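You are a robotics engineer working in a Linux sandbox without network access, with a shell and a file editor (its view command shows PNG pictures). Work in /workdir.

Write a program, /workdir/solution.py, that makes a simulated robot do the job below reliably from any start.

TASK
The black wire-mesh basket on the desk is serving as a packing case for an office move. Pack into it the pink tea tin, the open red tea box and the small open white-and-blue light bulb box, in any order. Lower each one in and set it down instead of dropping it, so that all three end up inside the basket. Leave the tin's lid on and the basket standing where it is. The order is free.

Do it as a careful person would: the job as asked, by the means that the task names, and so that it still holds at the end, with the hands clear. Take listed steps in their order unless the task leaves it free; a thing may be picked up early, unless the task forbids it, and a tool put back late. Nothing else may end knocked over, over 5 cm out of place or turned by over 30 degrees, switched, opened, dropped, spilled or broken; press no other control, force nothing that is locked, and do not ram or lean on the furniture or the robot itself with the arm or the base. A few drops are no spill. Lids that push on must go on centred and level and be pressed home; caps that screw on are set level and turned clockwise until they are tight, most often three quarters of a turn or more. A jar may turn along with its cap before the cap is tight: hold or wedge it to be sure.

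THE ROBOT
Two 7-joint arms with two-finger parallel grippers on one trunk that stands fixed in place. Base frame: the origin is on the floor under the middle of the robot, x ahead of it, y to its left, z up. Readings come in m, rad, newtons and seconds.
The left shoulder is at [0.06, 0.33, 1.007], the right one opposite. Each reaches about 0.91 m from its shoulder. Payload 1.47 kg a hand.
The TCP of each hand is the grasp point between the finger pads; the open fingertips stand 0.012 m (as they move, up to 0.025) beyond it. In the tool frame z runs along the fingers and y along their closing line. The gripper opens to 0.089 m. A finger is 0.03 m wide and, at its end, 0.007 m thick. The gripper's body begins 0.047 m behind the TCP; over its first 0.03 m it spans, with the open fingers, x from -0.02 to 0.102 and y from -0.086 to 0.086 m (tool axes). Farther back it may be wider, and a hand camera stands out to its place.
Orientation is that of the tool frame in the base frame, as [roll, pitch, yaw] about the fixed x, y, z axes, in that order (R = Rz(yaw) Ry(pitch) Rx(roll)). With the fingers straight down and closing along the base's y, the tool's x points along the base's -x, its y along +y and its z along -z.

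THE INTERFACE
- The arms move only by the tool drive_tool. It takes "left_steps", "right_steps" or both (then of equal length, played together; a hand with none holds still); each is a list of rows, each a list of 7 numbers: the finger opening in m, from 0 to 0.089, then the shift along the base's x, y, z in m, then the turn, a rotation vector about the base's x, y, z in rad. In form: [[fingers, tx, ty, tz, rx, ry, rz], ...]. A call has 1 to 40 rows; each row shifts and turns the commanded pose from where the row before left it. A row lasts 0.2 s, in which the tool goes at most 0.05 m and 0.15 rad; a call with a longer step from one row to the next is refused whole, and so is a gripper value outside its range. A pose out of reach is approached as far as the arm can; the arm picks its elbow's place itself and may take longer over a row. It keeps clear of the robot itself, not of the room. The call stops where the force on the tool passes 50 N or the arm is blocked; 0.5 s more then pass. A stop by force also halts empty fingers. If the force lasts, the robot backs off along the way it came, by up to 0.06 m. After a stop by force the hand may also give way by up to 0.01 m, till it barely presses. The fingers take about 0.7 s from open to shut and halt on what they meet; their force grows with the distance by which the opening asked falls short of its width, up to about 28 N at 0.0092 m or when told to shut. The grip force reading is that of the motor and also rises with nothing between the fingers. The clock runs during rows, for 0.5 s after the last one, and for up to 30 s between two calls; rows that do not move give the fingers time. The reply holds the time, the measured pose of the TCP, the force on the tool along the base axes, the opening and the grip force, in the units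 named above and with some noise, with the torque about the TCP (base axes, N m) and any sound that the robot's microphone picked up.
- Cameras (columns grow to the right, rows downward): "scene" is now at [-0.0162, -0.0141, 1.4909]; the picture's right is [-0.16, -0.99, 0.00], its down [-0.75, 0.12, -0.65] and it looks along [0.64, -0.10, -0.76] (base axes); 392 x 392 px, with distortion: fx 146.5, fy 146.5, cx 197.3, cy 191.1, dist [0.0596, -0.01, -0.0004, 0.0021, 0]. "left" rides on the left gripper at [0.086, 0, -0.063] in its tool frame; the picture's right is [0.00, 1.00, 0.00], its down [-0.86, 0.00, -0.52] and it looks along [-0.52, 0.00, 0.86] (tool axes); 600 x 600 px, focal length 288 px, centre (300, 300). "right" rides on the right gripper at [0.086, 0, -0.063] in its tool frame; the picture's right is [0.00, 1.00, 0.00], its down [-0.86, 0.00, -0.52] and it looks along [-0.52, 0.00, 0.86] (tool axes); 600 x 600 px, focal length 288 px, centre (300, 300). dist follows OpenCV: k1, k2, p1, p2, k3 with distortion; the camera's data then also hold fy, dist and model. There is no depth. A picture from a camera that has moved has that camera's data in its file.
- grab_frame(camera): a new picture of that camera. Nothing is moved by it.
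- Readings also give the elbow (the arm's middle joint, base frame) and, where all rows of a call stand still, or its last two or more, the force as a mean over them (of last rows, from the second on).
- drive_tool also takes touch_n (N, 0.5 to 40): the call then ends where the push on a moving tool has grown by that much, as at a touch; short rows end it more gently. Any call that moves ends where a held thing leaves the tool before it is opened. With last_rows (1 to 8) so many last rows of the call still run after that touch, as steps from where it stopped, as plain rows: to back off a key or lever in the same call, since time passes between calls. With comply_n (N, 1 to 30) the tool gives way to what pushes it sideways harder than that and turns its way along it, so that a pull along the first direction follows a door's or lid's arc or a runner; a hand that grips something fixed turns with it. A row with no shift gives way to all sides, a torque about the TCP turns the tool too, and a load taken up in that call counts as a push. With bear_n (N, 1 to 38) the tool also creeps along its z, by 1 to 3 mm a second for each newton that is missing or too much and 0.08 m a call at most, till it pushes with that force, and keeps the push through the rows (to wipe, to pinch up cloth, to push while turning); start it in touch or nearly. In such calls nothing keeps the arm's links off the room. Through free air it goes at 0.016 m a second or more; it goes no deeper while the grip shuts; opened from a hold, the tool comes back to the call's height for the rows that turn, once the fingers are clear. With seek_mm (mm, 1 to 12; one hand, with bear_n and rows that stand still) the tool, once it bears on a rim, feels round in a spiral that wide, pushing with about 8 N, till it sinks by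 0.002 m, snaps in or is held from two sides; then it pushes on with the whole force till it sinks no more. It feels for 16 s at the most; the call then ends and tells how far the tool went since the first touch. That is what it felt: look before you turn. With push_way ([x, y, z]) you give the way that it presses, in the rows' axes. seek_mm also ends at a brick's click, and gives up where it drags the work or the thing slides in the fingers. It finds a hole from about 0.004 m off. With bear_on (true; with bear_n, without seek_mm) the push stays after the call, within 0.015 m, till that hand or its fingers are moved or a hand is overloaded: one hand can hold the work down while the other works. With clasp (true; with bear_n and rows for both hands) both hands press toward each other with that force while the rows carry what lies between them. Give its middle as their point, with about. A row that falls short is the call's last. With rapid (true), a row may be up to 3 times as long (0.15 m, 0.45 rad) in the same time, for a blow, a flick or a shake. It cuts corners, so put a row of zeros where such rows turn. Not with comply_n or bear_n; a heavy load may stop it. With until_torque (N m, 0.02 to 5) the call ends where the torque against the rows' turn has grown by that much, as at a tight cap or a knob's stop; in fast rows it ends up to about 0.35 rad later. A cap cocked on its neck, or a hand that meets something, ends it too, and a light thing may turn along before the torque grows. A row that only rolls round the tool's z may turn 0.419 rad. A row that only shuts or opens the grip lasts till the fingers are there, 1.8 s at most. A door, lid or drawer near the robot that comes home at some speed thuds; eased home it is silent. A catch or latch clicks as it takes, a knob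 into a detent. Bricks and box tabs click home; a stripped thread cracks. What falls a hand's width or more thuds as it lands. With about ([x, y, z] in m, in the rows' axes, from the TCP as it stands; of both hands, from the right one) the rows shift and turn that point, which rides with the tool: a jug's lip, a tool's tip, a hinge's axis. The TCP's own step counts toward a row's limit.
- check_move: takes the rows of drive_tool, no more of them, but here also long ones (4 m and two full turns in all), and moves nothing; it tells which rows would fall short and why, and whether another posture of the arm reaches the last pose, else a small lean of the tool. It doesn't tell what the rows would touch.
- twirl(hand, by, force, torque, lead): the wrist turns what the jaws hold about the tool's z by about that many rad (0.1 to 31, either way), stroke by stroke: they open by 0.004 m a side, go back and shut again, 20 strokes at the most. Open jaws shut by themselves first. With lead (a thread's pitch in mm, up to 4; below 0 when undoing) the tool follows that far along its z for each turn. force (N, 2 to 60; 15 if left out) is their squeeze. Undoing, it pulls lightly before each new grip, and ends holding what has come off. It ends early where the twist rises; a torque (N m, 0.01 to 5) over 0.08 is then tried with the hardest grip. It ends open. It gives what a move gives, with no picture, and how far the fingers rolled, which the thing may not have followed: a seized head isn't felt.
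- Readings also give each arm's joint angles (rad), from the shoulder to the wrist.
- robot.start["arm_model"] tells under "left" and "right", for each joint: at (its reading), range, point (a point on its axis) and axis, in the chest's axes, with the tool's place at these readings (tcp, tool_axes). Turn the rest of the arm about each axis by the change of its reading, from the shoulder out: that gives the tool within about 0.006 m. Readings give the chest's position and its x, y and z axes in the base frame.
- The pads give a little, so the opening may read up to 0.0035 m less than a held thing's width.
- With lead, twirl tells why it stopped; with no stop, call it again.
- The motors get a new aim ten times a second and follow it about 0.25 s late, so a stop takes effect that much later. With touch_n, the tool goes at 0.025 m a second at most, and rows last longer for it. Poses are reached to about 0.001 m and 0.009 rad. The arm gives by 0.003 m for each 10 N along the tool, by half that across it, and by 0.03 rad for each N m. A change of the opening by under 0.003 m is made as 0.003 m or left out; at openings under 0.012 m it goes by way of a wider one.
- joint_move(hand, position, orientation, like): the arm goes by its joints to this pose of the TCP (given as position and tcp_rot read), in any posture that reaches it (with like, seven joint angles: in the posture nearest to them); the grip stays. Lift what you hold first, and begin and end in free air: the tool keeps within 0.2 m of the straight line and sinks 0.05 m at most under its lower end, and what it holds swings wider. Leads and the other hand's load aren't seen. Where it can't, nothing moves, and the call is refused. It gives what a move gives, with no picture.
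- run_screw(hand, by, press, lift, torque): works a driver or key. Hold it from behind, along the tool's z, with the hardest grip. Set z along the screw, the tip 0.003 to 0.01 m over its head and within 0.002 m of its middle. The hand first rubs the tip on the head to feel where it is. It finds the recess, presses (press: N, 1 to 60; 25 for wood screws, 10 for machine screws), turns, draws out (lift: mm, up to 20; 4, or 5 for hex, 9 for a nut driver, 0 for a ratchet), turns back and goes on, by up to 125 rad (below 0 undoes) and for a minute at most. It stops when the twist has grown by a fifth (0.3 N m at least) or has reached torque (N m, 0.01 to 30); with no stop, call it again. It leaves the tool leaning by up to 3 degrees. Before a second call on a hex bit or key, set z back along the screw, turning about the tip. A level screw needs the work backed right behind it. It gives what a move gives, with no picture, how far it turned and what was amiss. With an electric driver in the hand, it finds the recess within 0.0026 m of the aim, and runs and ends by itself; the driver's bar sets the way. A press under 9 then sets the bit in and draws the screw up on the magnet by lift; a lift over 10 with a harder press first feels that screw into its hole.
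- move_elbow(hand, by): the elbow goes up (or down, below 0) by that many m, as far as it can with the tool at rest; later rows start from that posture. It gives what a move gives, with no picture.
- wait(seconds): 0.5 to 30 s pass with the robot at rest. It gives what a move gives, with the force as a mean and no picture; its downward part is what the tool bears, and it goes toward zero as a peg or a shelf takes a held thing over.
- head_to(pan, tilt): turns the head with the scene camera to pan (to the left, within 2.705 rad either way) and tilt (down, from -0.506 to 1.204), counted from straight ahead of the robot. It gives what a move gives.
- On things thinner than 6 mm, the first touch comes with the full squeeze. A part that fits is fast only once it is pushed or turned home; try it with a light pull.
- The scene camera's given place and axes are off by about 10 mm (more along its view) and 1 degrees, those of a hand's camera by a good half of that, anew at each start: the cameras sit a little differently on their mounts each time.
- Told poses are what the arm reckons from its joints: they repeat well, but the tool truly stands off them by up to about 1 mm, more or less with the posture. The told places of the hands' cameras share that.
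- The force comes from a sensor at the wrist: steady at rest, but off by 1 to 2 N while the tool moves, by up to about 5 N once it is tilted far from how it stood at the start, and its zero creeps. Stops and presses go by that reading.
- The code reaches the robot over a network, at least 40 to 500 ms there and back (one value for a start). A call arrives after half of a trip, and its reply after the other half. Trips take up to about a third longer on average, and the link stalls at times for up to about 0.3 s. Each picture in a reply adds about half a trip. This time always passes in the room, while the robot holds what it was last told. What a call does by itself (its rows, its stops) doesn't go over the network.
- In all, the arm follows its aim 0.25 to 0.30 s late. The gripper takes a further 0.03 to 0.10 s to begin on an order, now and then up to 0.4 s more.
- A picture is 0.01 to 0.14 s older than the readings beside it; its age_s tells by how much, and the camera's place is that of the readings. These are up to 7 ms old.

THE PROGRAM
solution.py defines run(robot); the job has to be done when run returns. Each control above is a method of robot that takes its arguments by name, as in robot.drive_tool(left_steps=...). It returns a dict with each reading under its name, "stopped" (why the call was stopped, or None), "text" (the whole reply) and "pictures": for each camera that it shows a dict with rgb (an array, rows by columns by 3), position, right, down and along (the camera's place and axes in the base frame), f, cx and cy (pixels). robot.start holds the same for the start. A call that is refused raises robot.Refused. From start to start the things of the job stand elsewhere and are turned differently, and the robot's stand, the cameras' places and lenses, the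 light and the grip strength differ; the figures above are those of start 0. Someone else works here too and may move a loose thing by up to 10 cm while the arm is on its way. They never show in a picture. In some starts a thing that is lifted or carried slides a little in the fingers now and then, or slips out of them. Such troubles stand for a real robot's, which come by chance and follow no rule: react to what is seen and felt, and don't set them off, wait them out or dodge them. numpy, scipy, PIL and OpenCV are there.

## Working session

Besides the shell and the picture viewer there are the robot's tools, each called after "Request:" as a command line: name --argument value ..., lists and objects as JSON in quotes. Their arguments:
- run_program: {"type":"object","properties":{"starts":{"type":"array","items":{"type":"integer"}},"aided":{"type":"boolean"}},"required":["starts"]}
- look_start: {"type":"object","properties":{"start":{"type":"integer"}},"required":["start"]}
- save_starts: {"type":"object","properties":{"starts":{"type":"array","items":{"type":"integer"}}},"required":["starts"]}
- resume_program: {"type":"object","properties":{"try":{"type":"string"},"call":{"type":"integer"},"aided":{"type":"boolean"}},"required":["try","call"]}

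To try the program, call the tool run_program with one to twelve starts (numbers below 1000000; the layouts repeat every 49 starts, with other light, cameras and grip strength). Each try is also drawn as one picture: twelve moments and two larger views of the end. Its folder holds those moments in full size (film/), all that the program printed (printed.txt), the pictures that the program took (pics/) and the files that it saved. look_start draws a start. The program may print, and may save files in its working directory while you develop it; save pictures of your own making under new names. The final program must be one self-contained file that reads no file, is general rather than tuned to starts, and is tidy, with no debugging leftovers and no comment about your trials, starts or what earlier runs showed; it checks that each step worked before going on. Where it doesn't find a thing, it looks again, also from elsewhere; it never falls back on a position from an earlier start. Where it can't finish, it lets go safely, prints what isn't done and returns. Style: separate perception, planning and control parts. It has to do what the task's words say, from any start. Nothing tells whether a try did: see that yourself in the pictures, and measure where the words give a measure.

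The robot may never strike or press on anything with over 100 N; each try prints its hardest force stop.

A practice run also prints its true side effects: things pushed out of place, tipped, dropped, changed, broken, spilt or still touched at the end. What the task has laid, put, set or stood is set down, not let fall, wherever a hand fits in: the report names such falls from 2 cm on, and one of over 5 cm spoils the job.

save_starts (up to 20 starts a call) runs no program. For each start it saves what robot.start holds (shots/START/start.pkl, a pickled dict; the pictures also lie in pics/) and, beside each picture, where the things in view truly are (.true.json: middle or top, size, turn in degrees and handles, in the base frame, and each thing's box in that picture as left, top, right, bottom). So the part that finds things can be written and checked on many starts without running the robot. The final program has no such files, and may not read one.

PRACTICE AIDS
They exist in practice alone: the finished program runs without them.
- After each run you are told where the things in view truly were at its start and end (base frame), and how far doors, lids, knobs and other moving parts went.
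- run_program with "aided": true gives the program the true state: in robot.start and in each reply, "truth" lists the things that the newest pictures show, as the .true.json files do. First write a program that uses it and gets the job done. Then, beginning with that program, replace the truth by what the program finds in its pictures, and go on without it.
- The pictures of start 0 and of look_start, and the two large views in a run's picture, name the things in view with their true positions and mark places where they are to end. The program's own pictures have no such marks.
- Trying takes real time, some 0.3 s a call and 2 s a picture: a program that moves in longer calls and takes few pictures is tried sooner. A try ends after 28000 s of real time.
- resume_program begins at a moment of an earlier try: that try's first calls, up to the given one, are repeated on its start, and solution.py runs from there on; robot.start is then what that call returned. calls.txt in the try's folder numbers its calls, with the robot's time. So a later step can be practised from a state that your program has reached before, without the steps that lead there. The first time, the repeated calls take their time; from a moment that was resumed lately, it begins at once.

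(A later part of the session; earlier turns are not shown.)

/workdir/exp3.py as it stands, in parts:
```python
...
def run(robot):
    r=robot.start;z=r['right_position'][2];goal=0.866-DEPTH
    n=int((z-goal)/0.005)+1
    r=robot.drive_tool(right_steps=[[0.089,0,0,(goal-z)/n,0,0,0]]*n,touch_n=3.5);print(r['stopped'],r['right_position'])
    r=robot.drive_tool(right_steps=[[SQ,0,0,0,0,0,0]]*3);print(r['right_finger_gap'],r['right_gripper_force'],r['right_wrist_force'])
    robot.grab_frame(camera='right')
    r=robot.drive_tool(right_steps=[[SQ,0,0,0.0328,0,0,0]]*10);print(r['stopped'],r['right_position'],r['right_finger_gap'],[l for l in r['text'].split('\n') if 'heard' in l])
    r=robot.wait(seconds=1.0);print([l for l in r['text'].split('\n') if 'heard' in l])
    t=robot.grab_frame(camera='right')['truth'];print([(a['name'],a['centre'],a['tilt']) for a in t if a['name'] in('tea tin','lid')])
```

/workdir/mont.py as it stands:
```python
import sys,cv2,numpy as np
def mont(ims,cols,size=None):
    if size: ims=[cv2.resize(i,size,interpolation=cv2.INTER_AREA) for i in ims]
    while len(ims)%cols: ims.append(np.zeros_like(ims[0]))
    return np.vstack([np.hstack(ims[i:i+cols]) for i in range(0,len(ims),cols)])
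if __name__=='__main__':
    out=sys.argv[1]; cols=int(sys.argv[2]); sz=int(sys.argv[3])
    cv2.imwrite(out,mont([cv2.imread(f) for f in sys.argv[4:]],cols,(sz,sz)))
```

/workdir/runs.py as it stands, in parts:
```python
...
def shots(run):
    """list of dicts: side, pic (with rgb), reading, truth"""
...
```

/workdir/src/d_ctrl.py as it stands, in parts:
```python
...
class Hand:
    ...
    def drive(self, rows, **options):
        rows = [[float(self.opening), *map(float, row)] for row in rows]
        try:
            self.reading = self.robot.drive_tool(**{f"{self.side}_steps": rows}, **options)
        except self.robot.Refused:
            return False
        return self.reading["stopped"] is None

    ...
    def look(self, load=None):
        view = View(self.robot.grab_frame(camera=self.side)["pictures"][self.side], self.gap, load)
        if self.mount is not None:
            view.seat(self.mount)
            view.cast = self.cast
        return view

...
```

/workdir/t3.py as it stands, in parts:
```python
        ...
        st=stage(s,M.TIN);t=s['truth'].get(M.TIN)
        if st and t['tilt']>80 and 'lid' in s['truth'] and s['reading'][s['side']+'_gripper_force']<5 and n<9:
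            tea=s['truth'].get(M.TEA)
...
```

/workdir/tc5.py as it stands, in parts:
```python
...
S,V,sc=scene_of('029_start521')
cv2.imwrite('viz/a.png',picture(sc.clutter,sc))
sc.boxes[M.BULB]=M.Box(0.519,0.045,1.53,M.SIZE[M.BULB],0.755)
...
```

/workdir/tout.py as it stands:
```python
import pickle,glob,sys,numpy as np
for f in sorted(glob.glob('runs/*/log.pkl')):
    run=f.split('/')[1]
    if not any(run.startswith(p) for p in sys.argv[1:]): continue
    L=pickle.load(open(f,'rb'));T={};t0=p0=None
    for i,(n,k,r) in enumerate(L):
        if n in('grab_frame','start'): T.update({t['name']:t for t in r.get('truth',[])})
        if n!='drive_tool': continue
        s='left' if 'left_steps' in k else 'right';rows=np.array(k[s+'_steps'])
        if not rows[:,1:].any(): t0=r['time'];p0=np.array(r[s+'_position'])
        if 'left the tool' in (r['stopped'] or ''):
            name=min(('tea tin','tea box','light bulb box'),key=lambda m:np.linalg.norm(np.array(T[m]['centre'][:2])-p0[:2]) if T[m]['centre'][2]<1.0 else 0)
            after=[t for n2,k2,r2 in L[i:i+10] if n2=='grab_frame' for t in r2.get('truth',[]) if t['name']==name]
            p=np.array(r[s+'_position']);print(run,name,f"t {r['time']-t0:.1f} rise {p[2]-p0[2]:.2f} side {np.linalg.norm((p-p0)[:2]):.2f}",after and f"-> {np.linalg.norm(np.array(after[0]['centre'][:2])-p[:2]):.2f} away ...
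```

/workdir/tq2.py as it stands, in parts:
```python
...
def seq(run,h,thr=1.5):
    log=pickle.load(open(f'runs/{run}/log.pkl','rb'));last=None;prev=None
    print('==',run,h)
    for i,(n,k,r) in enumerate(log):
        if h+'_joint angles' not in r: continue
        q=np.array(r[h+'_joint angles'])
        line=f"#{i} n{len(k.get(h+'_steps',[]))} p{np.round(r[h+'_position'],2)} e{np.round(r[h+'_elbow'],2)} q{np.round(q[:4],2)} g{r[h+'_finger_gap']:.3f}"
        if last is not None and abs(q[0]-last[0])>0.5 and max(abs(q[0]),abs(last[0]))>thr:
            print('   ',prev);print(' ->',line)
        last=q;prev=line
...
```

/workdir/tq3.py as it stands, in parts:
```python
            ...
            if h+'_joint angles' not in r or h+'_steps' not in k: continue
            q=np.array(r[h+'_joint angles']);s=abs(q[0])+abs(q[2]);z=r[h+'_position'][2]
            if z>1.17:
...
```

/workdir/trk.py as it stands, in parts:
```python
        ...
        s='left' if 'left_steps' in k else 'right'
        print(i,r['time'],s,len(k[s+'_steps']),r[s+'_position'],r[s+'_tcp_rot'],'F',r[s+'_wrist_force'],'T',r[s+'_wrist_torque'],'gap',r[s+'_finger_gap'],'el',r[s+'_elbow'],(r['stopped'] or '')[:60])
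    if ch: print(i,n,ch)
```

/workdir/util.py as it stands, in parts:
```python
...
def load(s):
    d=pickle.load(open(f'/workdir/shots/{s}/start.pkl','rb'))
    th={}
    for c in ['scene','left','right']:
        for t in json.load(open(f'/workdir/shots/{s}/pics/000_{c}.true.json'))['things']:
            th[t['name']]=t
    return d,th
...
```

```bash
cd /workdir && grep -v "cand\|locate\|glimpses" runs/030_start529/dev.txt | cut -c1-200 | tail -22; python3 tout.py 027 028 029 030
```

```text
 204.2 #81 close_on [right@[ 0.631 -0.591  0.8  ] gap0.0736,tea tin,right[ 0.631 -0.591  0.8   -1.51   0.   ] d0.0320 a0.000 cost0.1,0.0] -> None 
 213.4 #84 follow_basket [0.11] -> False [ 0.592 -0.216]
 227.6 #87 lower [right@[ 0.593 -0.217  0.925] gap0.0736,tea tin,right[ 0.594 -0.218  0.923  1.558  0.   ] d0.0320 a0.000 cost0.4,True] -> right[ 0.593 -0.217  0.925  1.558  0.   ] d0.0302 a0.000 cost
 233.6 #93 refit [tea tin,0.03] -> True Box(0.591,-0.217,90,h0.082,b0.873) err[-1.  2.] tilt90 z0.909
 233.6 #93 next_move [] -> [tea box,pack tw0.00 c0.2 right[ 0.52  -0.494  0.796  1.394  0.   ] d0.0320 a0.000 cost0.2] 
 238.6 #96 refit [tea box] -> True Box(0.516,-0.494,80,h0.078,b0.750) err[-3.  1.] tilt0 z0.789
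 243.5 #98 refit [tea box] -> True Box(0.516,-0.494,79,h0.078,b0.750) err[-3.  1.] tilt0 z0.789
 249.6 #101 close_on [right@[ 0.516 -0.494  0.797] gap0.0643,tea box,right[ 0.516 -0.494  0.796  1.386  0.   ] d0.0320 a0.000 cost0.2,0.0] -> None 
 253.8 #102 STOP stopped in row 14 (right hand): the held thing left the tool; the commanded pose is now the measured one
 253.8 #102 heard: thud
 255.6 #103 SETBACK the tea box slipped out of the fingers [ 0.586 -0.494  1.189]
 264.1 #107 UNWIND right [-1.8  -0.25  1.32  1.68  0.36  0.99 -0.23] -> [-0.36 -0.04  0.05  1.69 -0.    0.95  0.01]
 266.9 #111 follow_basket [0.2] -> False [ 0.592 -0.216]
 266.9 #111 seek [tea box,[[0.34,0.836],[-0.744,-0.244]],0.7] -> None Box(0.669,-0.504,80,h0.066,b0.750) err[3. 1.] tilt90 z0.783
 266.9 #111 next_move [] -> [tea box,pack tw0.00 c0.7 right[ 0.669 -0.504  0.792 -1.75   0.   ] d0.0240 a0.000 cost0.5] 
 275.5 #114 refit [tea box] -> True Box(0.668,-0.508,80,h0.066,b0.750) err[ 2. -3.] tilt90 z0.783
 279.6 #116 refit [tea box] -> True Box(0.668,-0.508,80,h0.066,b0.750) err[ 2. -3.] tilt90 z0.783
 285.2 #119 close_on [right@[ 0.668 -0.508  0.793] gap0.076,tea box,right[ 0.668 -0.508  0.792 -1.742  0.   ] d0.0240 a0.000 cost0.5,0.0] -> None 
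 294.4 #122 follow_basket [0.11] -> False [ 0.592 -0.216]
 305.8 #124 lower [right@[ 0.591 -0.217  0.992] gap0.074,tea box,right[ 0.591 -0.217  0.997  1.568  0.   ] d0.0240 a0.000 cost0.2,True] -> right[ 0.591 -0.217  0.992  1.568  0.   ] d0.0285 a0.000 cost
 311.6 #130 refit [tea box,0.03] -> True Box(0.596,-0.198,90,h0.066,b0.955) err[56. 17.] tilt117 z0.972
 311.6 #130 next_move [] -> None 
027_start399 tea tin t 1.8 rise 0.14 side 0.00 -> 0.04 away tilt 88 z 0.789
027_start399 tea tin t 1.8 rise 0.11 side 0.02 -> 0.01 away tilt 88 z 0.789
027_start491 tea tin t 2.2 rise 0.18 side 0.00 -> 0.07 away tilt 88 z 0.789
027_start491 tea box t 7.2 rise 0.40 side 0.19 -> 0.01 away tilt 0 z 0.789
027_start492 tea tin t 2.1 rise 0.19 side 0.00 -> 0.08 away tilt 88 z 0.789
027_start496 tea tin t 1.9 rise 0.12 side 0.00 -> 0.02 away tilt 88 z 0.789
027_start496 tea box t 3.2 rise 0.35 side 0.00 -> 0.13 away tilt 90 z 0.783
027_start496 tea box t 2.1 rise 0.17 side 0.00 -> 0.02 away tilt 0 z 0.789
027_start496 tea box t 9.9 rise 0.34 side 0.27 -> 0.00 away tilt 0 z 0.789
027_start496 tea box t 3.0 rise 0.30 side 0.03 -> 0.00 away tilt 0 z 0.789
027_start496 tea box t 2.3 rise 0.20 side 0.00 -> 0.00 away tilt 0 z 0.789
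027_start496 tea box t 2.9 rise 0.28 side 0.00 -> 0.00 away tilt 0 z 0.789
027_start501 tea box t 2.7 rise 0.28 side 0.00 -> 0.00 away tilt 0 z 0.789
028_start505 tea box t 4.1 rise 0.39 side 0.07 -> 0.01 away tilt 0 z 0.789
028_start507 tea tin t 2.1 rise 0.19 side 0.05 -> 0.02 away tilt 88 z 0.789
028_start507 tea box t 3.6 rise 0.39 side 0.00 -> 0.07 away tilt 2 z 0.792
028_start509 tea box t 17.3 rise 0.18 side 0.25 -> 0.00 away tilt 0 z 0.789
028_start512 tea box t 2.2 rise 0.17 side 0.05 -> 0.01 away tilt 0 z 0.789
028_start512 tea box t 3.0 rise 0.34 side 0.01 -> 0.01 away tilt 0 z 0.789
028_start512 tea box t 5.1 rise 0.39 side 0.14 -> 0.07 away tilt 0 z 0.789
029_start515 tea tin t 1.9 rise 0.13 side 0.00 -> 0.05 away tilt 88 z 0.789
029_start515 tea box t 2.7 rise 0.25 side 0.00 -> 0.00 away tilt 0 z 0.789
029_start515 tea box t 3.3 rise 0.36 side 0.00 -> 0.00 away tilt 0 z 0.789
029_start517 tea tin t 2.7 rise 0.25 side 0.05 -> 0.04 away tilt 0 z 0.806
029_start517 tea tin t 2.1 rise 0.19 side 0.00 -> 0.08 away tilt 88 z 0.789
029_start521 tea tin t 3.2 rise 0.33 side 0.00 -> 0.29 away tilt 88 z 0.789
029_start521 tea tin t 2.3 rise 0.15 side 0.00 -> 0.04 away tilt 88 z 0.789
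029_start525 tea box t 3.0 rise 0.29 side 0.07 -> 0.00 away tilt 0 z 0.789
030_start526 tea box t 3.7 rise 0.38 side 0.03 -> 0.05 away tilt 0 z 0.789
030_start526 tea box t 2.7 rise 0.26 side 0.05 -> 0.01 away tilt 0 z 0.789
030_start526 tea box t 1.5 rise 0.10 side 0.00 -> 0.00 away tilt 0 z 0.789
030_start529 tea box t 4.2 rise 0.39 side 0.07 -> 0.08 away tilt 90 z 0.783
030_start539 tea box t 4.0 rise 0.39 side 0.07 -> 0.00 away tilt 0 z 0.789
030_start539 tea box t 5.1 rise 0.39 side 0.19 -> 0.04 away tilt 0 z 0.789
030_start540 tea tin t 2.1 rise 0.16 side 0.00 -> 0.01 away tilt 88 z 0.789
030_start546 tea box t 2.6 rise 0.26 side 0.06 -> 0.00 away tilt 0 z 0.789
030_start567 tea box t 3.3 rise 0.38 side 0.03 -> 0.00 away tilt 0 z 0.789
030_start570 tea box t 3.7 rise 0.39 side 0.06 -> 0.00 away tilt 0 z 0.789
030_start570 tea box t 2.6 rise 0.30 side 0.00 -> 0.01 away tilt 0 z 0.789
```

View /workdir/runs/030_start529/film.png

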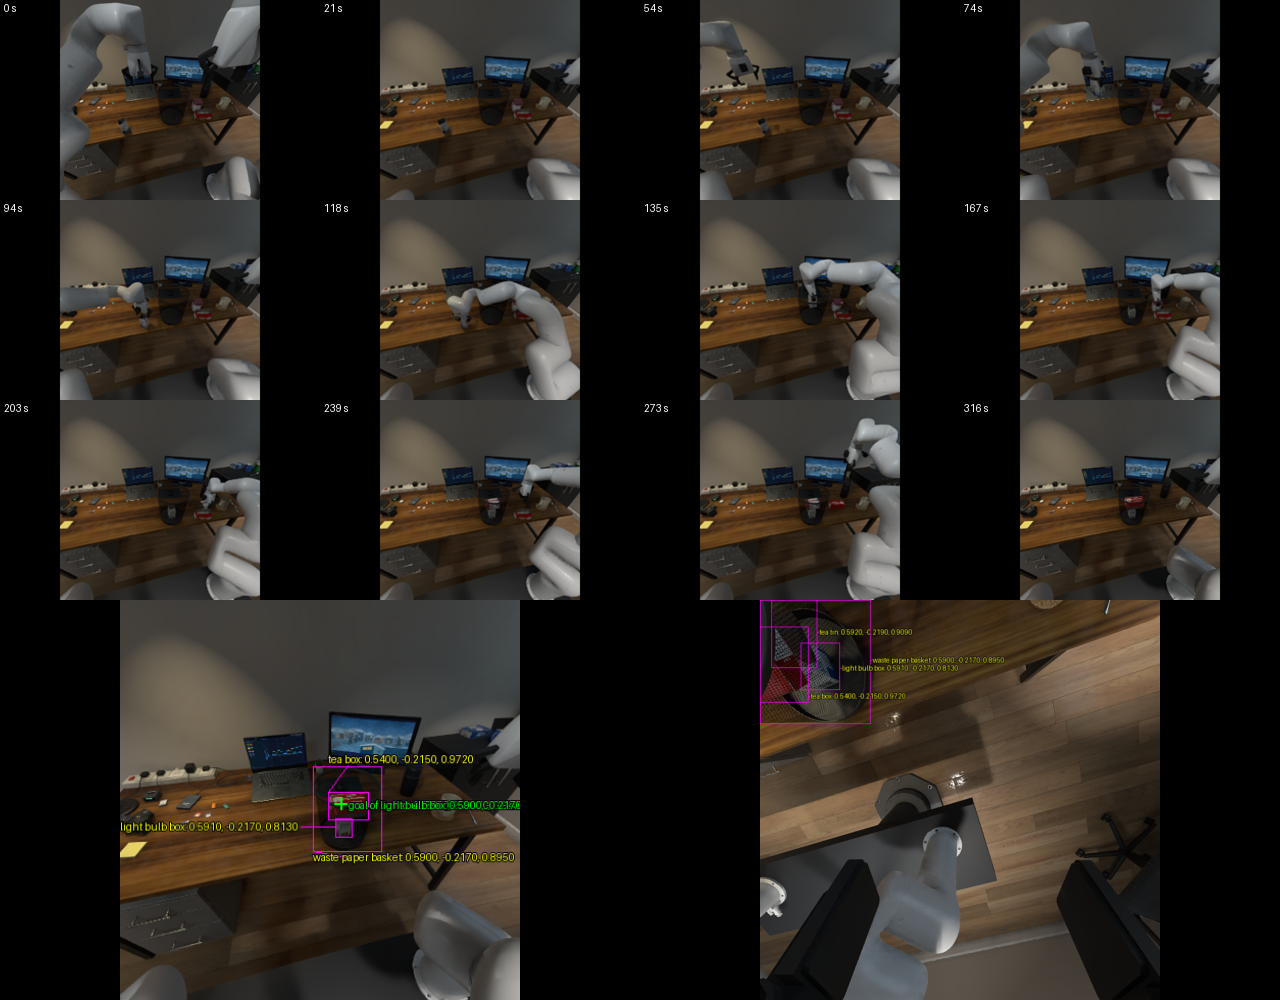

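```bash
cd /workdir && python3 - <<'E'
import pickle,numpy as np,cv2,runs
from mont import mont
L=pickle.load(open('runs/030_start529/log.pkl','rb'))
for i,(n,k,r) in enumerate(L):
    if i<116: continue
    if n=='drive_tool' and 'right_steps' in k:
        s='right'
        print(i,r['time'],k['right_steps'][0][0],np.round(r[s+'_position'],4),r[s+'_finger_gap'],r[s+'_gripper_force'],np.round(r[s+'_wrist_force'],1),np.round(r[s+'_wrist_torque'],2),(r['stopped'] or '')[:50],[l for l in r['text'].split('\n') if 'heard' in l])
    elif n=='grab_frame':
        print(i,[(t['name'],t['centre'],t.get('tilt'),t['turn_deg'] if 'turn_deg' in t else '') for t in r['truth'] if t['name'] in('tea box','tea tin')])
S=runs.shots('030_start529')
idx=[i for i,(n,k,r) in enumerate(L) if n=='grab_frame']
ims=[(255*(S[idx.index(j)]['pic']['rgb'][...,::-1]/255)**.6).astype(np.uint8) for j in idx[-6:]]
cv2.imwrite('viz/a.png',mont(ims,3))
E
```

```text
116 [('tea tin', [0.592, -0.219, 0.909], 90, ''), ('tea box', [0.666, -0.505, 0.783], 90, '')]
117 283.2 0.089 [ 0.6678 -0.5085  0.792 ] 0.0888 0.1 [-0.1  0.4  0.3] [-0.04 -0.01  0.01]  []
118 [('tea tin', [0.592, -0.219, 0.909], 90, ''), ('tea box', [0.666, -0.505, 0.783], 90, '')]
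119 285.2 0.0 [ 0.6676 -0.5081  0.7933] 0.076 26.6 [ 0.  -0.3  3.1] [0.05 0.09 0.02]  []
120 288.4 0.0 [ 0.6676 -0.5087  1.1881] 0.076 26.7 [ 0.2 -0.6 -1.9] [0.07 0.   0.03]  []
121 294.4 0.0 [ 0.5925 -0.2171  1.1922] 0.0744 19.2 [-0.4 -0.5 -1.3] [ 0.08 -0.04  0.  ]  []
122 [('tea tin', [0.592, -0.219, 0.909], 90, ''), ('tea box', [0.584, -0.218, 1.188], 80, '')]
123 302.7 0.0 [ 0.5908 -0.2175  1.016 ] 0.0736 22.2 [-0.5 -0.5 -1.5] [ 0.08 -0.06  0.01]  []
124 305.8 0.0 [ 0.5911 -0.217   0.9925] 0.074 22.5 [ 0.5 -0.1 -1.2] [ 0.07  0.   -0.01] stopped in row 12 (right hand): the force on the t []
125 307.2 0.089 [ 0.5911 -0.2169  0.9927] 0.0888 0.7 [-0.4 -0.2  0. ] [0.03 0.   0.  ]  []
126 308.9 0.089 [ 0.591  -0.2165  1.0405] 0.0888 0.5 [-0.7 -0.2  0.1] [ 0.05 -0.03  0.  ]  []
127 310.4 0.089 [ 0.5908 -0.2178  1.1312] 0.0888 0.1 [ 0.2 -0.1 -0.2] [0.02 0.03 0.01]  []
128 [('tea tin', [0.592, -0.219, 0.909], 90, ''), ('tea box', [0.54, -0.215, 0.972], 117, '')]
129 311.6 0.089 [ 0.5916 -0.217   1.1904] 0.0888 0.0 [-0.1 -0.2  0.1] [ 0.04 -0.01  0.02]  []
130 [('tea tin', [0.592, -0.219, 0.909], 90, ''), ('tea box', [0.54, -0.215, 0.972], 117, '')]
131 315.8 0.089 [ 0.2996 -0.4698  1.2198] 0.0888 0.1 [ 0.  -0.5 -0.1] [0.08 0.01 0.03]  []
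```

View /workdir/viz/a.png

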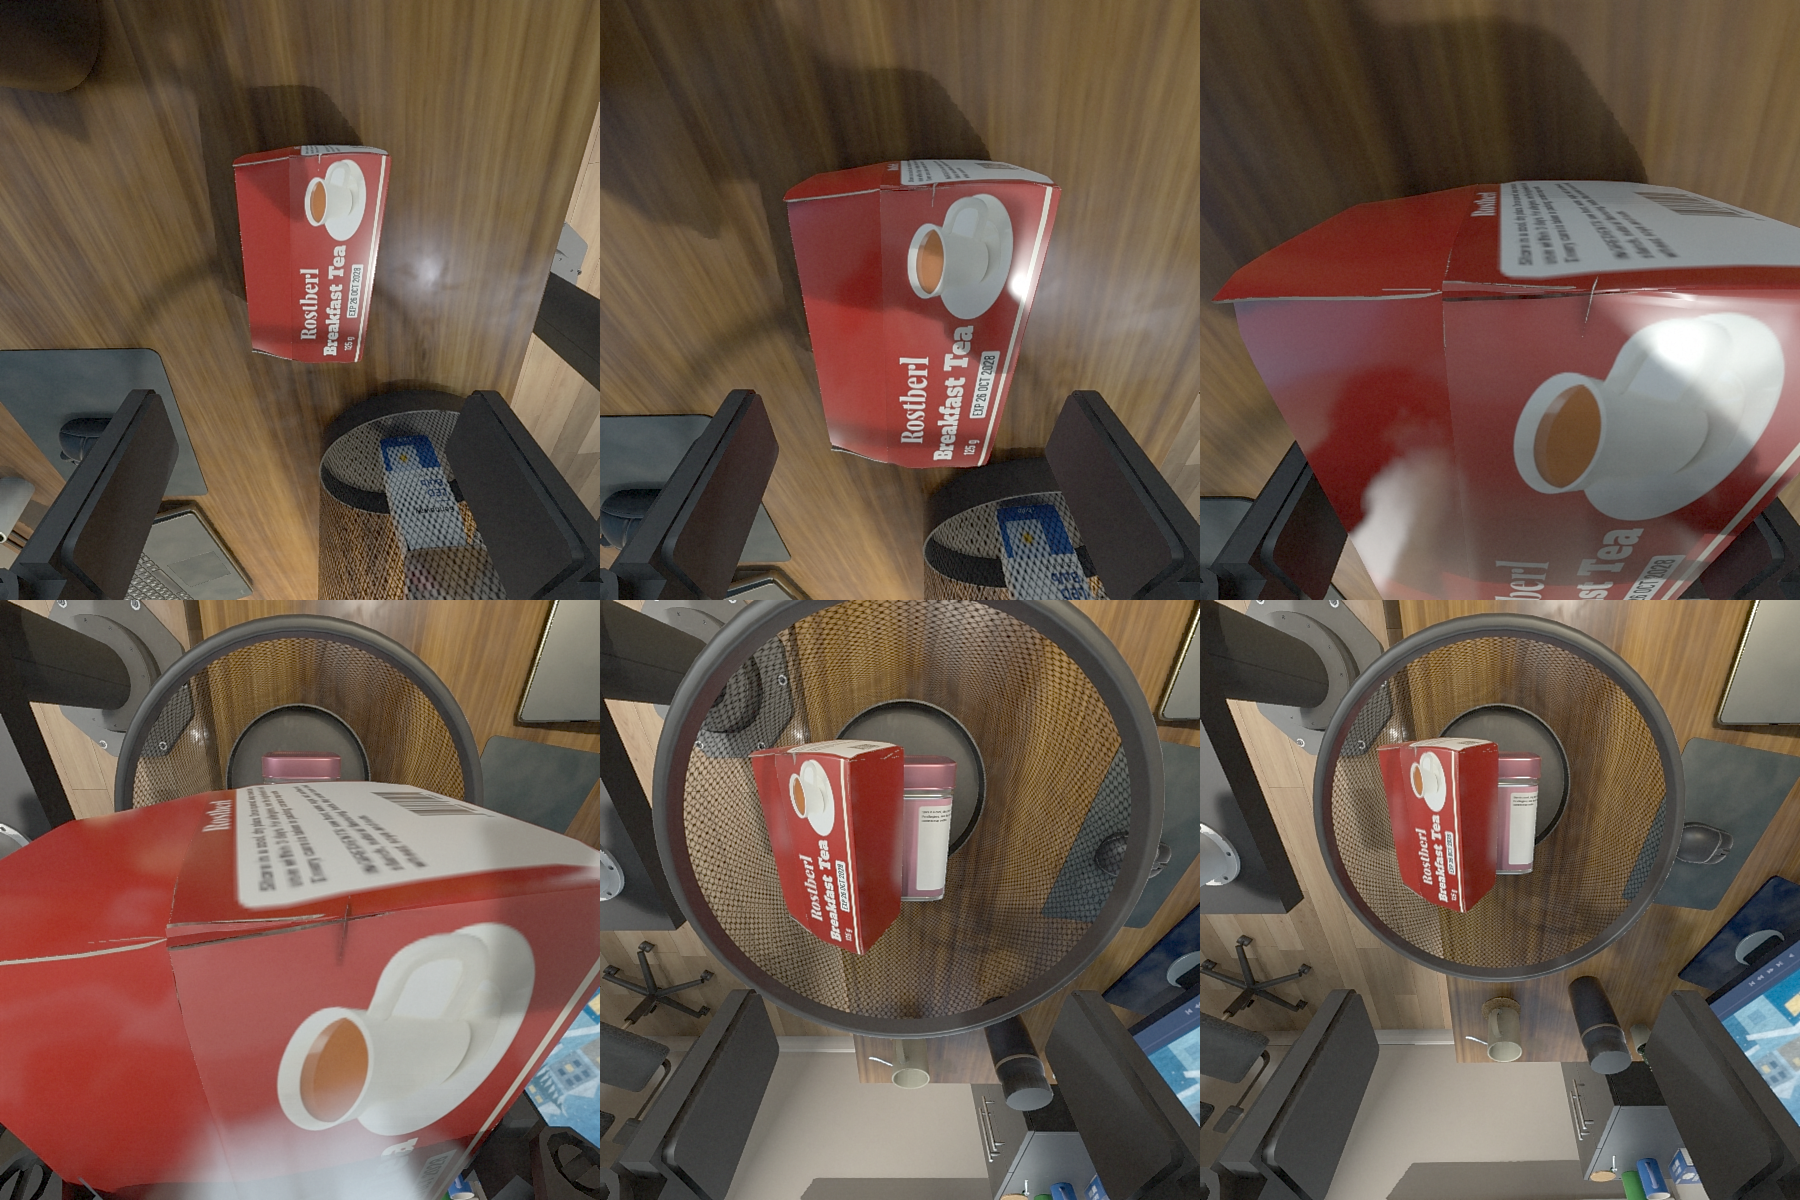

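```bash
cd /workdir && ls && cat build.sh && wc -l src/*.py && cat src/a_head.py
```

```text
__pycache__
build.sh
cal.py
cal2.pkl
devx
ds.py
ds2.py
e_stub.py
exp1.py
exp2.py
exp3.py
exp4.py
exp5.py
exp6.py
exp7.py
exp8.py
exp9.py
explib.py
fk.py
layouts.pkl
lib.py
mkscenes.py
mock0.py
mont.py
mounts.pkl
old
par.sh
pics
runs
runs.py
scenes0.pkl
scenes1.pkl
shots
solution.py
src
start0
summ.py
t1.py
t2.py
t3.py
t4.py
tarm.py
tarm2.py
tc5.py
tclut.py
tclut2.py
tclut3.py
tclut4.py
tcol.py
tedge.py
tfind.py
tfit.py
theld.py
tlast.py
tlast2.py
tlie.py
tmarg.py
tmem.py
tmoved.py
tout.py
tout2.py
tover.py
tplan.py
tplan2.py
tplan3.py
tplan4.py
tplan5.py
tplan6.py
tq1.py
tq2.py
tq3.py
tring.py
trk.py
tshape.py
tslip.py
util.py
varm.py
viz
#!/bin/bash
cd /workdir; cat src/a_head.py src/b*.py src/c_plan.py src/d_ctrl.py src/e_job.py "$@" > solution.py; python3 -m py_compile solution.py && wc -l solution.py
  102 src/a_head.py
  171 src/b1_view.py
  123 src/b2_fit.py
  111 src/b3_find.py
  161 src/b4_scene.py
  507 src/c_plan.py
  157 src/d_ctrl.py
   55 src/dev.py
  210 src/e_job.py
 1597 total
"""Packs the light bulb box, the tea tin and the tea box into the mesh basket.

The wrist must stay above the rim, so the hand reaches the basket's floor only with
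a tall thing. The bulb box is therefore stood on the floor, the tin is laid on it
and the tea box is set on the tin, all below the rim; the tea box goes before the
tin only where it stands in the tin's way. The tin offers only its lid to a hand
from above, so it is first laid on its side on the desk and then carried by its
body. A thing that the packing arm cannot reach is first set down, by the other
arm, on a free part of the desk.

Parts: measures, perception, planning, control, the job.
"""
import itertools
from collections import Counter
from dataclasses import dataclass, replace
from functools import cached_property

import cv2
import numpy as np
from scipy import ndimage
from scipy.optimize import least_squares
from scipy.spatial.transform import Rotation

# =============================================================================
# Measures (metres, radians, base frame)
# =============================================================================

DESK = 0.75
BASKET_FLOOR = DESK + 0.005
BASKET_RIM = DESK + 0.29
FOOT_RADIUS, RIM_RADIUS = 0.106, 0.127

TIN, BULB, TEA = "tea tin", "light bulb box", "tea box"
PACKING_ORDER = (BULB, TIN, TEA)
SIZE = {TIN: (0.082, 0.082, 0.116), BULB: (0.062, 0.062, 0.118), TEA: (0.140, 0.066, 0.078)}

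SIDES = ("left", "right")
OUTWARD = {"left": 1.0, "right": -1.0}
SHOULDER = {side: np.array([0.06, 0.33 * OUTWARD[side], 1.007]) for side in SIDES}
UPPER_ARM, FOREARM, FOREARM_KINK, FOREARM_SAG = 0.2977, 0.3512, 0.22, 0.08
WRIST_BACK, WRIST_ASIDE, ARM_RADIUS = 0.247, 0.076, 0.048
FULL_OPENING, FINGERTIP = 0.089, 0.02
CAMERA_ON_TOOL = np.array([0.086, 0.0, -0.063])
CAMERA_AXES = np.array([[0.0, -0.855, -0.518], [1.0, 0.0, 0.0], [0.0, -0.518, 0.855]])


def wrap(angle, period=2 * np.pi):
    """The equivalent of an angle that is nearest to zero."""
    return (angle + period / 2) % period - period / 2


def heading(angle):
    return np.stack([np.cos(angle), np.sin(angle)], -1)


def unit(vectors):
    return vectors / np.maximum(np.linalg.norm(vectors, axis=-1, keepdims=True), 1e-9)


def grid(*axes):
    """All combinations of the axes' values, one to a row."""
    return np.array(list(itertools.product(*axes)), float)


@dataclass(frozen=True)
class Box:
    """A thing at rest: middle, heading of its first edge, edges (the last upright), level it stands on."""
    x: float
    y: float
    yaw: float
    size: tuple
    base: float = DESK

    @property
    def xy(self):
        return np.array([self.x, self.y])

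    @property
    def top(self):
        return self.base + self.size[2]

    @property
    def middle(self):
        return np.array([self.x, self.y, self.base + self.size[2] / 2])

    @property
    def axes(self):
        c, s = np.cos(self.yaw), np.sin(self.yaw)
        return np.array([[c, -s, 0], [s, c, 0], [0, 0, 1]])

    def points(self, fractions):
        """Points given in fractions (-1 to 1) of the half edges."""
        return self.middle + (fractions * np.array(self.size) / 2) @ self.axes.T

    def distance(self, points):
        """Signed distance of points from the surface."""
        excess = np.abs((points - self.middle) @ self.axes) - np.array(self.size) / 2
        return np.linalg.norm(np.maximum(excess, 0), axis=-1) + np.minimum(excess.max(-1), 0)


CORNERS = grid((-1, 1), (-1, 1), (-1, 1))
```

```bash
cd /workdir && cat src/e_job.py
```

```text
# =============================================================================
# The job
# =============================================================================

TRIES_PER_THING, CHOOSY_ROUNDS = 20, 2
TIN_FIRST_BUDGET = 7.5
HOVER, JUST_ABOVE = 0.11, 0.035
OVERTRAVEL = 0.014
PINCH, TIP_FORCE = 0.004, 12.0


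class Setback(Exception):
    """A step did not work out and the hand is empty; the job looks round a spot and carries on."""

    def __init__(self, what, spot):
        super().__init__(what)
        self.spot = spot[:2]


class Job:
    """Packs the things one by one, with one arm at work at a time."""

    def __init__(self, robot):
        self.hands = {side: Hand(robot, side) for side in SIDES}
        self.scene = Scene()
        self.set_in = set()
        self.tries, self.put_backs = Counter(), Counter()

    def call(self, side):
        """The hand of that side, with the other one out of its way."""
        for other in set(SIDES) - {side}:
            self.hands[other].park()
        return self.hands[side]

    def survey(self):
        """Looks over the whole desk, and again from elsewhere if anything is missing."""
        views = []
        for tour, least in zip(DESK_TOURS, (SURE_QUALITY, FAIR_QUALITY)):
            for side in ("right", "left"):
                views += self.call(side).look_from(desk_tour(side, tour))
            self.scene.survey(views, least)
            if len(self.scene.boxes) == len(SIZE):
                break

    def look_again(self, name, spot):
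        """Looks round a spot, and into the basket if that is near; then, if need be, over the whole desk."""
        scene = self.scene
        known = {name, *scene.boxes}
        from_basket = np.linalg.norm(spot - scene.basket)
        views = []
        for xy, spread in [(spot, 0.14)] + [(scene.basket, 0.06)] * int(from_basket < 0.2):
            views += self.call(nearer_side(xy)).look_from(tour_round(nearer_side(xy), xy, spread))
        scene.follow_basket(views, 0.2)
        scene.review(views, area_round(spot, 0.25), FAIR_QUALITY)
        if known - set(scene.boxes):
            self.survey()

    def give_up(self, hand, station, what):
        """Draws the empty hand up from a station that proved bad."""
        self.scene.note_mishap(station)
        hand.retrace(station)
        raise Setback(what, station.pose)

    def reach_round(self, hand, name, grasp):
        """Brings the open hand down round a thing, correcting its aim from pictures on the way."""
        hand.opening = grasp.opening
        if not (hand.travel(grasp.overhead) and hand.move(grasp.risen(grasp.grip.depth + HOVER), shift=CARRY_SHIFT)):
            self.give_up(hand, grasp, f"the hand did not get to the {name}")
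        for rises in ((grasp.grip.depth + JUST_ABOVE,), (STRAIGHT_RISE, 0.0)):
            expected, views = self.scene.boxes[name], [hand.look()]
            moved = self.scene.moved_neighbour(name, views) if self.scene.refit(name, views) else name
            if moved:
                hand.retrace(grasp)
                raise Setback(f"the {moved} is not where it was", self.scene.boxes[moved].xy)
            grasp = grasp.following(expected, self.scene.boxes[name])
            if not hand.feel(*map(grasp.risen, rises)):
                self.give_up(hand, grasp, f"the hand met something on its way round the {name}")
        if not self.scene.glimpses(name, [hand.look()]):
            self.give_up(hand, grasp, f"the {name} is not seen between the fingers")
        return grasp

    def close_on(self, hand, name, grasp, opening):
        hand.set_fingers(opening)
        if not hand.holds(grasp.grip):
            hand.set_fingers(grasp.opening)
            self.give_up(hand, grasp, f"the fingers did not close properly on the {name}")

    def abandon(self, hand, name, station, what):
        """Opens the hand and draws it up from a thing whose place is no longer known."""
        del self.scene.boxes[name]
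        hand.set_fingers(station.opening)
        hand.rise()
        raise Setback(what, hand.position)

    def check_hold(self, hand, name, station):
        if not hand.holds(station.grip):
            self.abandon(hand, name, station, f"the {name} slipped out of the fingers")

    def lower(self, hand, name, station, choosy):
        """Carries the held thing to a station and feels its way down. Returns the station as it
        turned out; or None, with the thing held up again, if it didn't come to rest about there."""
        arrived = hand.travel(station.overhead, CARRY_SHIFT)
        self.check_hold(hand, name, station)
        if self.scene.in_basket(station.box) and self.scene.follow_basket([hand.look(station.grip.in_tool(CORNERS))], 0.11):
            return None
        if arrived:
            lowest = min(station.pose[2] - OVERTRAVEL, station.grip.lowest_in_basket)
            touched = (not hand.feel(*station.way_up[1::-1], station.risen(0.02))
                       or not hand.feel(raised(station.pose, lowest), shift=LANDING_SHIFT))
            self.check_hold(hand, name, station)
            landed = station.landed_at(hand.pose)
            if touched and (landed.box.base < station.box.base + 0.01 or not choosy and landed.box.top < BASKET_RIM):
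                return landed
        self.scene.note_mishap(station)
        hand.retrace(station)
        self.check_hold(hand, name, station)
        return None

    def let_go(self, hand, name, station):
        """Frees the thing, draws the hand up and checks that the thing rests where it was put."""
        self.scene.boxes[name] = station.box
        hand.set_fingers(station.opening)
        hand.move(station.risen(STRAIGHT_RISE), shift=CARRY_SHIFT / 3)
        hand.move(station.risen(station.grip.depth + HOVER), shift=CARRY_SHIFT)
        views = [hand.look()]
        hand.retrace(station)
        if not self.scene.refit(name, views + [hand.look()], 2 * SAME_PLACE):
            raise Setback(f"the {name} does not rest as it was put", station.pose)

    def put_back(self, hand, name, grasp):
        self.put_backs[name] += 1
        landed = self.lower(hand, name, grasp, choosy=False)
        if not landed:
            hand.feel(raised(hand.pose, DESK))
            self.check_hold(hand, name, grasp)
        self.let_go(hand, name, landed or grasp.landed_at(hand.pose))

    def tip(self, hand, name, grasp, twist):
        """Lays a standing thing on its side without lifting it, in a grip light enough for it to pivot."""
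        self.close_on(hand, name, grasp, grasp.grip.size[1] - PINCH)
        arc, end = grasp.tipping(twist)
        if not hand.move(*arc, touch_n=TIP_FORCE):
            self.scene.note_mishap(grasp)
            self.abandon(hand, name, grasp, f"the {name} did not tip over freely")
        self.let_go(hand, name, end)

    def carry(self, hand, name, grasp, kind):
        """Lifts a thing and sets it down in the basket or at a handier spot; failing that, puts it back."""
        self.close_on(hand, name, grasp, 0.0)
        hand.retrace(grasp)
        self.check_hold(hand, name, grasp)
        choosy = kind != PACK or self.put_backs[name] < CHOOSY_ROUNDS
        for _ in range(3):
            station = Planner(self.scene, name).destination(kind, grasp)
            landed = station and self.lower(hand, name, station, choosy)
            if landed:
                if kind == PACK:
                    self.set_in.add(name)
                self.let_go(hand, name, landed)
                return
        self.put_back(hand, name, grasp)
        raise Setback(f"the way down was not free for the {name}", self.scene.basket)

    def make(self, name, move):
        hand = self.call(move.grasp.side)
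        grasp = self.reach_round(hand, name, move.grasp)
        if move.kind == TIP:
            self.tip(hand, name, grasp, move.twist)
        else:
            self.carry(hand, name, grasp, move.kind)

    def is_packed(self, name):
        return name in self.scene.boxes and self.scene.in_basket(self.scene.boxes[name])

    def next_move(self):
        """(name, move) for the first thing in the packing order that can be moved on, or None.
        A tin that is hemmed in waits until the tea box is out of its way."""
        for name, budget in ((BULB, np.inf), (TIN, TIN_FIRST_BUDGET), (TEA, np.inf), (TIN, np.inf)):
            done = name in self.set_in and self.is_packed(name)
            if name in self.scene.boxes and self.tries[name] < TRIES_PER_THING and not done:
                move = Planner(self.scene, name, budget).next_move(self.scene.boxes[name])
                if move:
                    return name, move
        return None

    def pack(self):
        self.survey()
        while step := self.next_move():
            name, move = step
            self.tries[name] += 1
            try:
                self.make(name, move)
            except Setback as setback:
                print(f"Looking again: {setback}.")
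                self.look_again(name, setback.spot)

    def finish(self):
        for hand in self.hands.values():
            hand.park()
        for name in PACKING_ORDER:
            if not self.is_packed(name):
                print(f"Not done: the {name} is not seen in the basket.")


def run(robot):
    job = Job(robot)
    job.pack()
    job.finish()
```

```bash
cd /workdir && cat src/d_ctrl.py
```

```text
# =============================================================================
# Control
# =============================================================================

ROW_SHIFT, ROW_TURN, ROWS_PER_CALL = 0.045, 0.135, 40
CARRY_SHIFT, GENTLE_SHIFT, LANDING_SHIFT = 0.035, 0.005, 0.0025
TOUCH_FORCE = 3.5
LEAST_SQUEEZE, THINNEST = 0.0015, 0.014
WOUND_SHOULDER = 2.3


class Hand:
    """One arm with its gripper and camera."""

    def __init__(self, robot, side):
        self.robot, self.side = robot, side
        self.reading = robot.start
        self.opening = FULL_OPENING
        self.mount, self.cast = None, None
        yaw = np.arctan2(self.axes[1, 0], self.axes[0, 0])
        way = np.sign(robot.start["arm_model"][side]["axis"][6][2])
        wound = bearing(side, self.position) + way * self.read("joint angles")[6]
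        self.pose = np.r_[self.position, wound + wrap(yaw - wound), 0.0]

    def read(self, what):
        return self.reading[f"{self.side}_{what}"]

    @property
    def position(self):
        return np.array(self.read("position"))

    @property
    def axes(self):
        return Rotation.from_euler("xyz", self.read("tcp_rot")).as_matrix()

    @property
    def gap(self):
        return self.read("finger_gap")

    @property
    def is_high(self):
        return self.position[2] > BASKET_RIM + 0.1

    def holds(self, grip):
        """Whether something of the right width keeps the fingers from closing as far as they were told."""
        return self.gap - self.opening > LEAST_SQUEEZE and -THINNEST < self.gap - grip.size[1] < 0.005

    def drive(self, rows, **options):
        rows = [[float(self.opening), *map(float, row)] for row in rows]
        try:
            self.reading = self.robot.drive_tool(**{f"{self.side}_steps": rows}, **options)
        except self.robot.Refused:
            return False
        return self.reading["stopped"] is None

    def sample_path(self, waypoints, shift):
        """Poses from here through the waypoints, near enough to each other to be rows."""
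        poses, start = [], np.r_[self.position, self.pose[3:]]
        for end in waypoints:
            count = int(np.linalg.norm(end[:3] - start[:3]) / shift) + 1
            while True:
                leg = np.linspace(start, end, count + 1)
                axes = Rotation.from_matrix(tool_axes(self.side, leg))
                if (axes[1:] * axes[:-1].inv()).magnitude().max() < ROW_TURN or count > 100:
                    break
                count += 1 + count // 8
            poses.extend(leg[1:])
            start = end
        return np.array(poses)

    def move(self, *waypoints, shift=ROW_SHIFT, **options):
        """Goes through the waypoints; tells whether it got to the last."""
        poses = self.sample_path([np.array(waypoint, float) for waypoint in waypoints], shift)
        axes = Rotation.from_matrix(tool_axes(self.side, poses))
        places = np.vstack([self.position, poses[:, :3]])
        turns = Rotation.concatenate([Rotation.from_matrix([self.axes]), axes])
        rows = []
        for row in np.c_[np.diff(places, axis=0), (turns[1:] * turns[:-1].inv()).as_rotvec()]:
            parts = int(np.linalg.norm(row[3:]) / 0.145) + 1
            rows += [row / parts] * parts
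        ran = all(self.drive(rows[first:first + ROWS_PER_CALL], **options)
                  for first in range(0, len(rows), ROWS_PER_CALL))
        off = (np.linalg.norm(poses[:, :3] - self.position, axis=1)
               + 0.1 * (axes * Rotation.from_matrix(self.axes).inv()).magnitude())
        arrived = ran and off[-1] < 0.012
        self.pose = poses[-1] if arrived else np.r_[self.position, poses[np.argmin(off), 3:]]
        return arrived

    def feel(self, *waypoints, shift=GENTLE_SHIFT):
        """Goes slowly through the waypoints and stops at a touch; tells whether the way was free."""
        return self.move(*waypoints, shift=shift, touch_n=TOUCH_FORCE)

    def retrace(self, station, shift=CARRY_SHIFT):
        """Goes up along what is left of a station's way."""
        ahead = [pose for pose in station.way_up if pose[2] > self.pose[2] + 0.002]
        return self.move(*ahead or [station.overhead], shift=shift)

    def rise(self, shift=ROW_SHIFT):
        """Goes straight up over all things on the desk; with a joint at its stop, that goes only bit by bit."""
        for _ in range(10):
            if not self.is_high:
                self.move(raised(self.pose, CARRY_HEIGHT), shift=shift)
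            if self.is_high or self.reading["stopped"]:
                break
        return self.is_high

    def unwind(self):
        """Swings a shoulder that has wound up toward its stops back to its usual posture; tells whether it did."""
        angles = self.read("joint angles")
        if abs(angles[0]) + abs(angles[2]) < WOUND_SHOULDER or not self.is_high:
            return False
        usual = [-OUTWARD[self.side] * bearing(self.side, self.position), 0.3, 0.0, angles[3], 0.0, *angles[5:]]
        try:
            self.reading = self.robot.joint_move(hand=self.side, position=self.read("position"),
                                                 orientation=self.read("tcp_rot"), like=list(map(float, usual)))
        except self.robot.Refused:
            return False
        return True

    def travel(self, pose, shift=ROW_SHIFT):
        """Goes over all things on the desk to a high pose; tells whether it got there."""
        arrived = self.rise(shift) and self.move(pose, shift=shift)
        return self.move(pose, shift=shift) if self.unwind() else arrived

    def park(self):
        outward = OUTWARD[self.side]
        rest = np.array([0.30, 0.47 * outward, 1.22, 0.3 * outward, 0.2])
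        if np.abs(self.pose - rest).max() > 0.02:
            self.travel(rest)

    def set_fingers(self, opening):
        self.opening = opening
        self.drive([np.zeros(6)] * 3)
        if opening > 0 and self.gap < opening - 0.003:
            self.drive([np.zeros(6)] * 3)

    def look(self, load=None):
        view = View(self.robot.grab_frame(camera=self.side)["pictures"][self.side], self.gap, load)
        if self.mount is not None:
            view.seat(self.mount)
            view.cast = self.cast
        return view

    def look_from(self, poses):
        """A view from each of the poses; the first such tour also calibrates the camera."""
        self.opening = FULL_OPENING
        views = []
        for pose in poses:
            self.travel(pose)
            views.append(self.look())
        if self.mount is None:
            self.mount, self.cast = calibrate(views), colour_cast(views)
            for view in views:
                view.cast = self.cast
        return views
```

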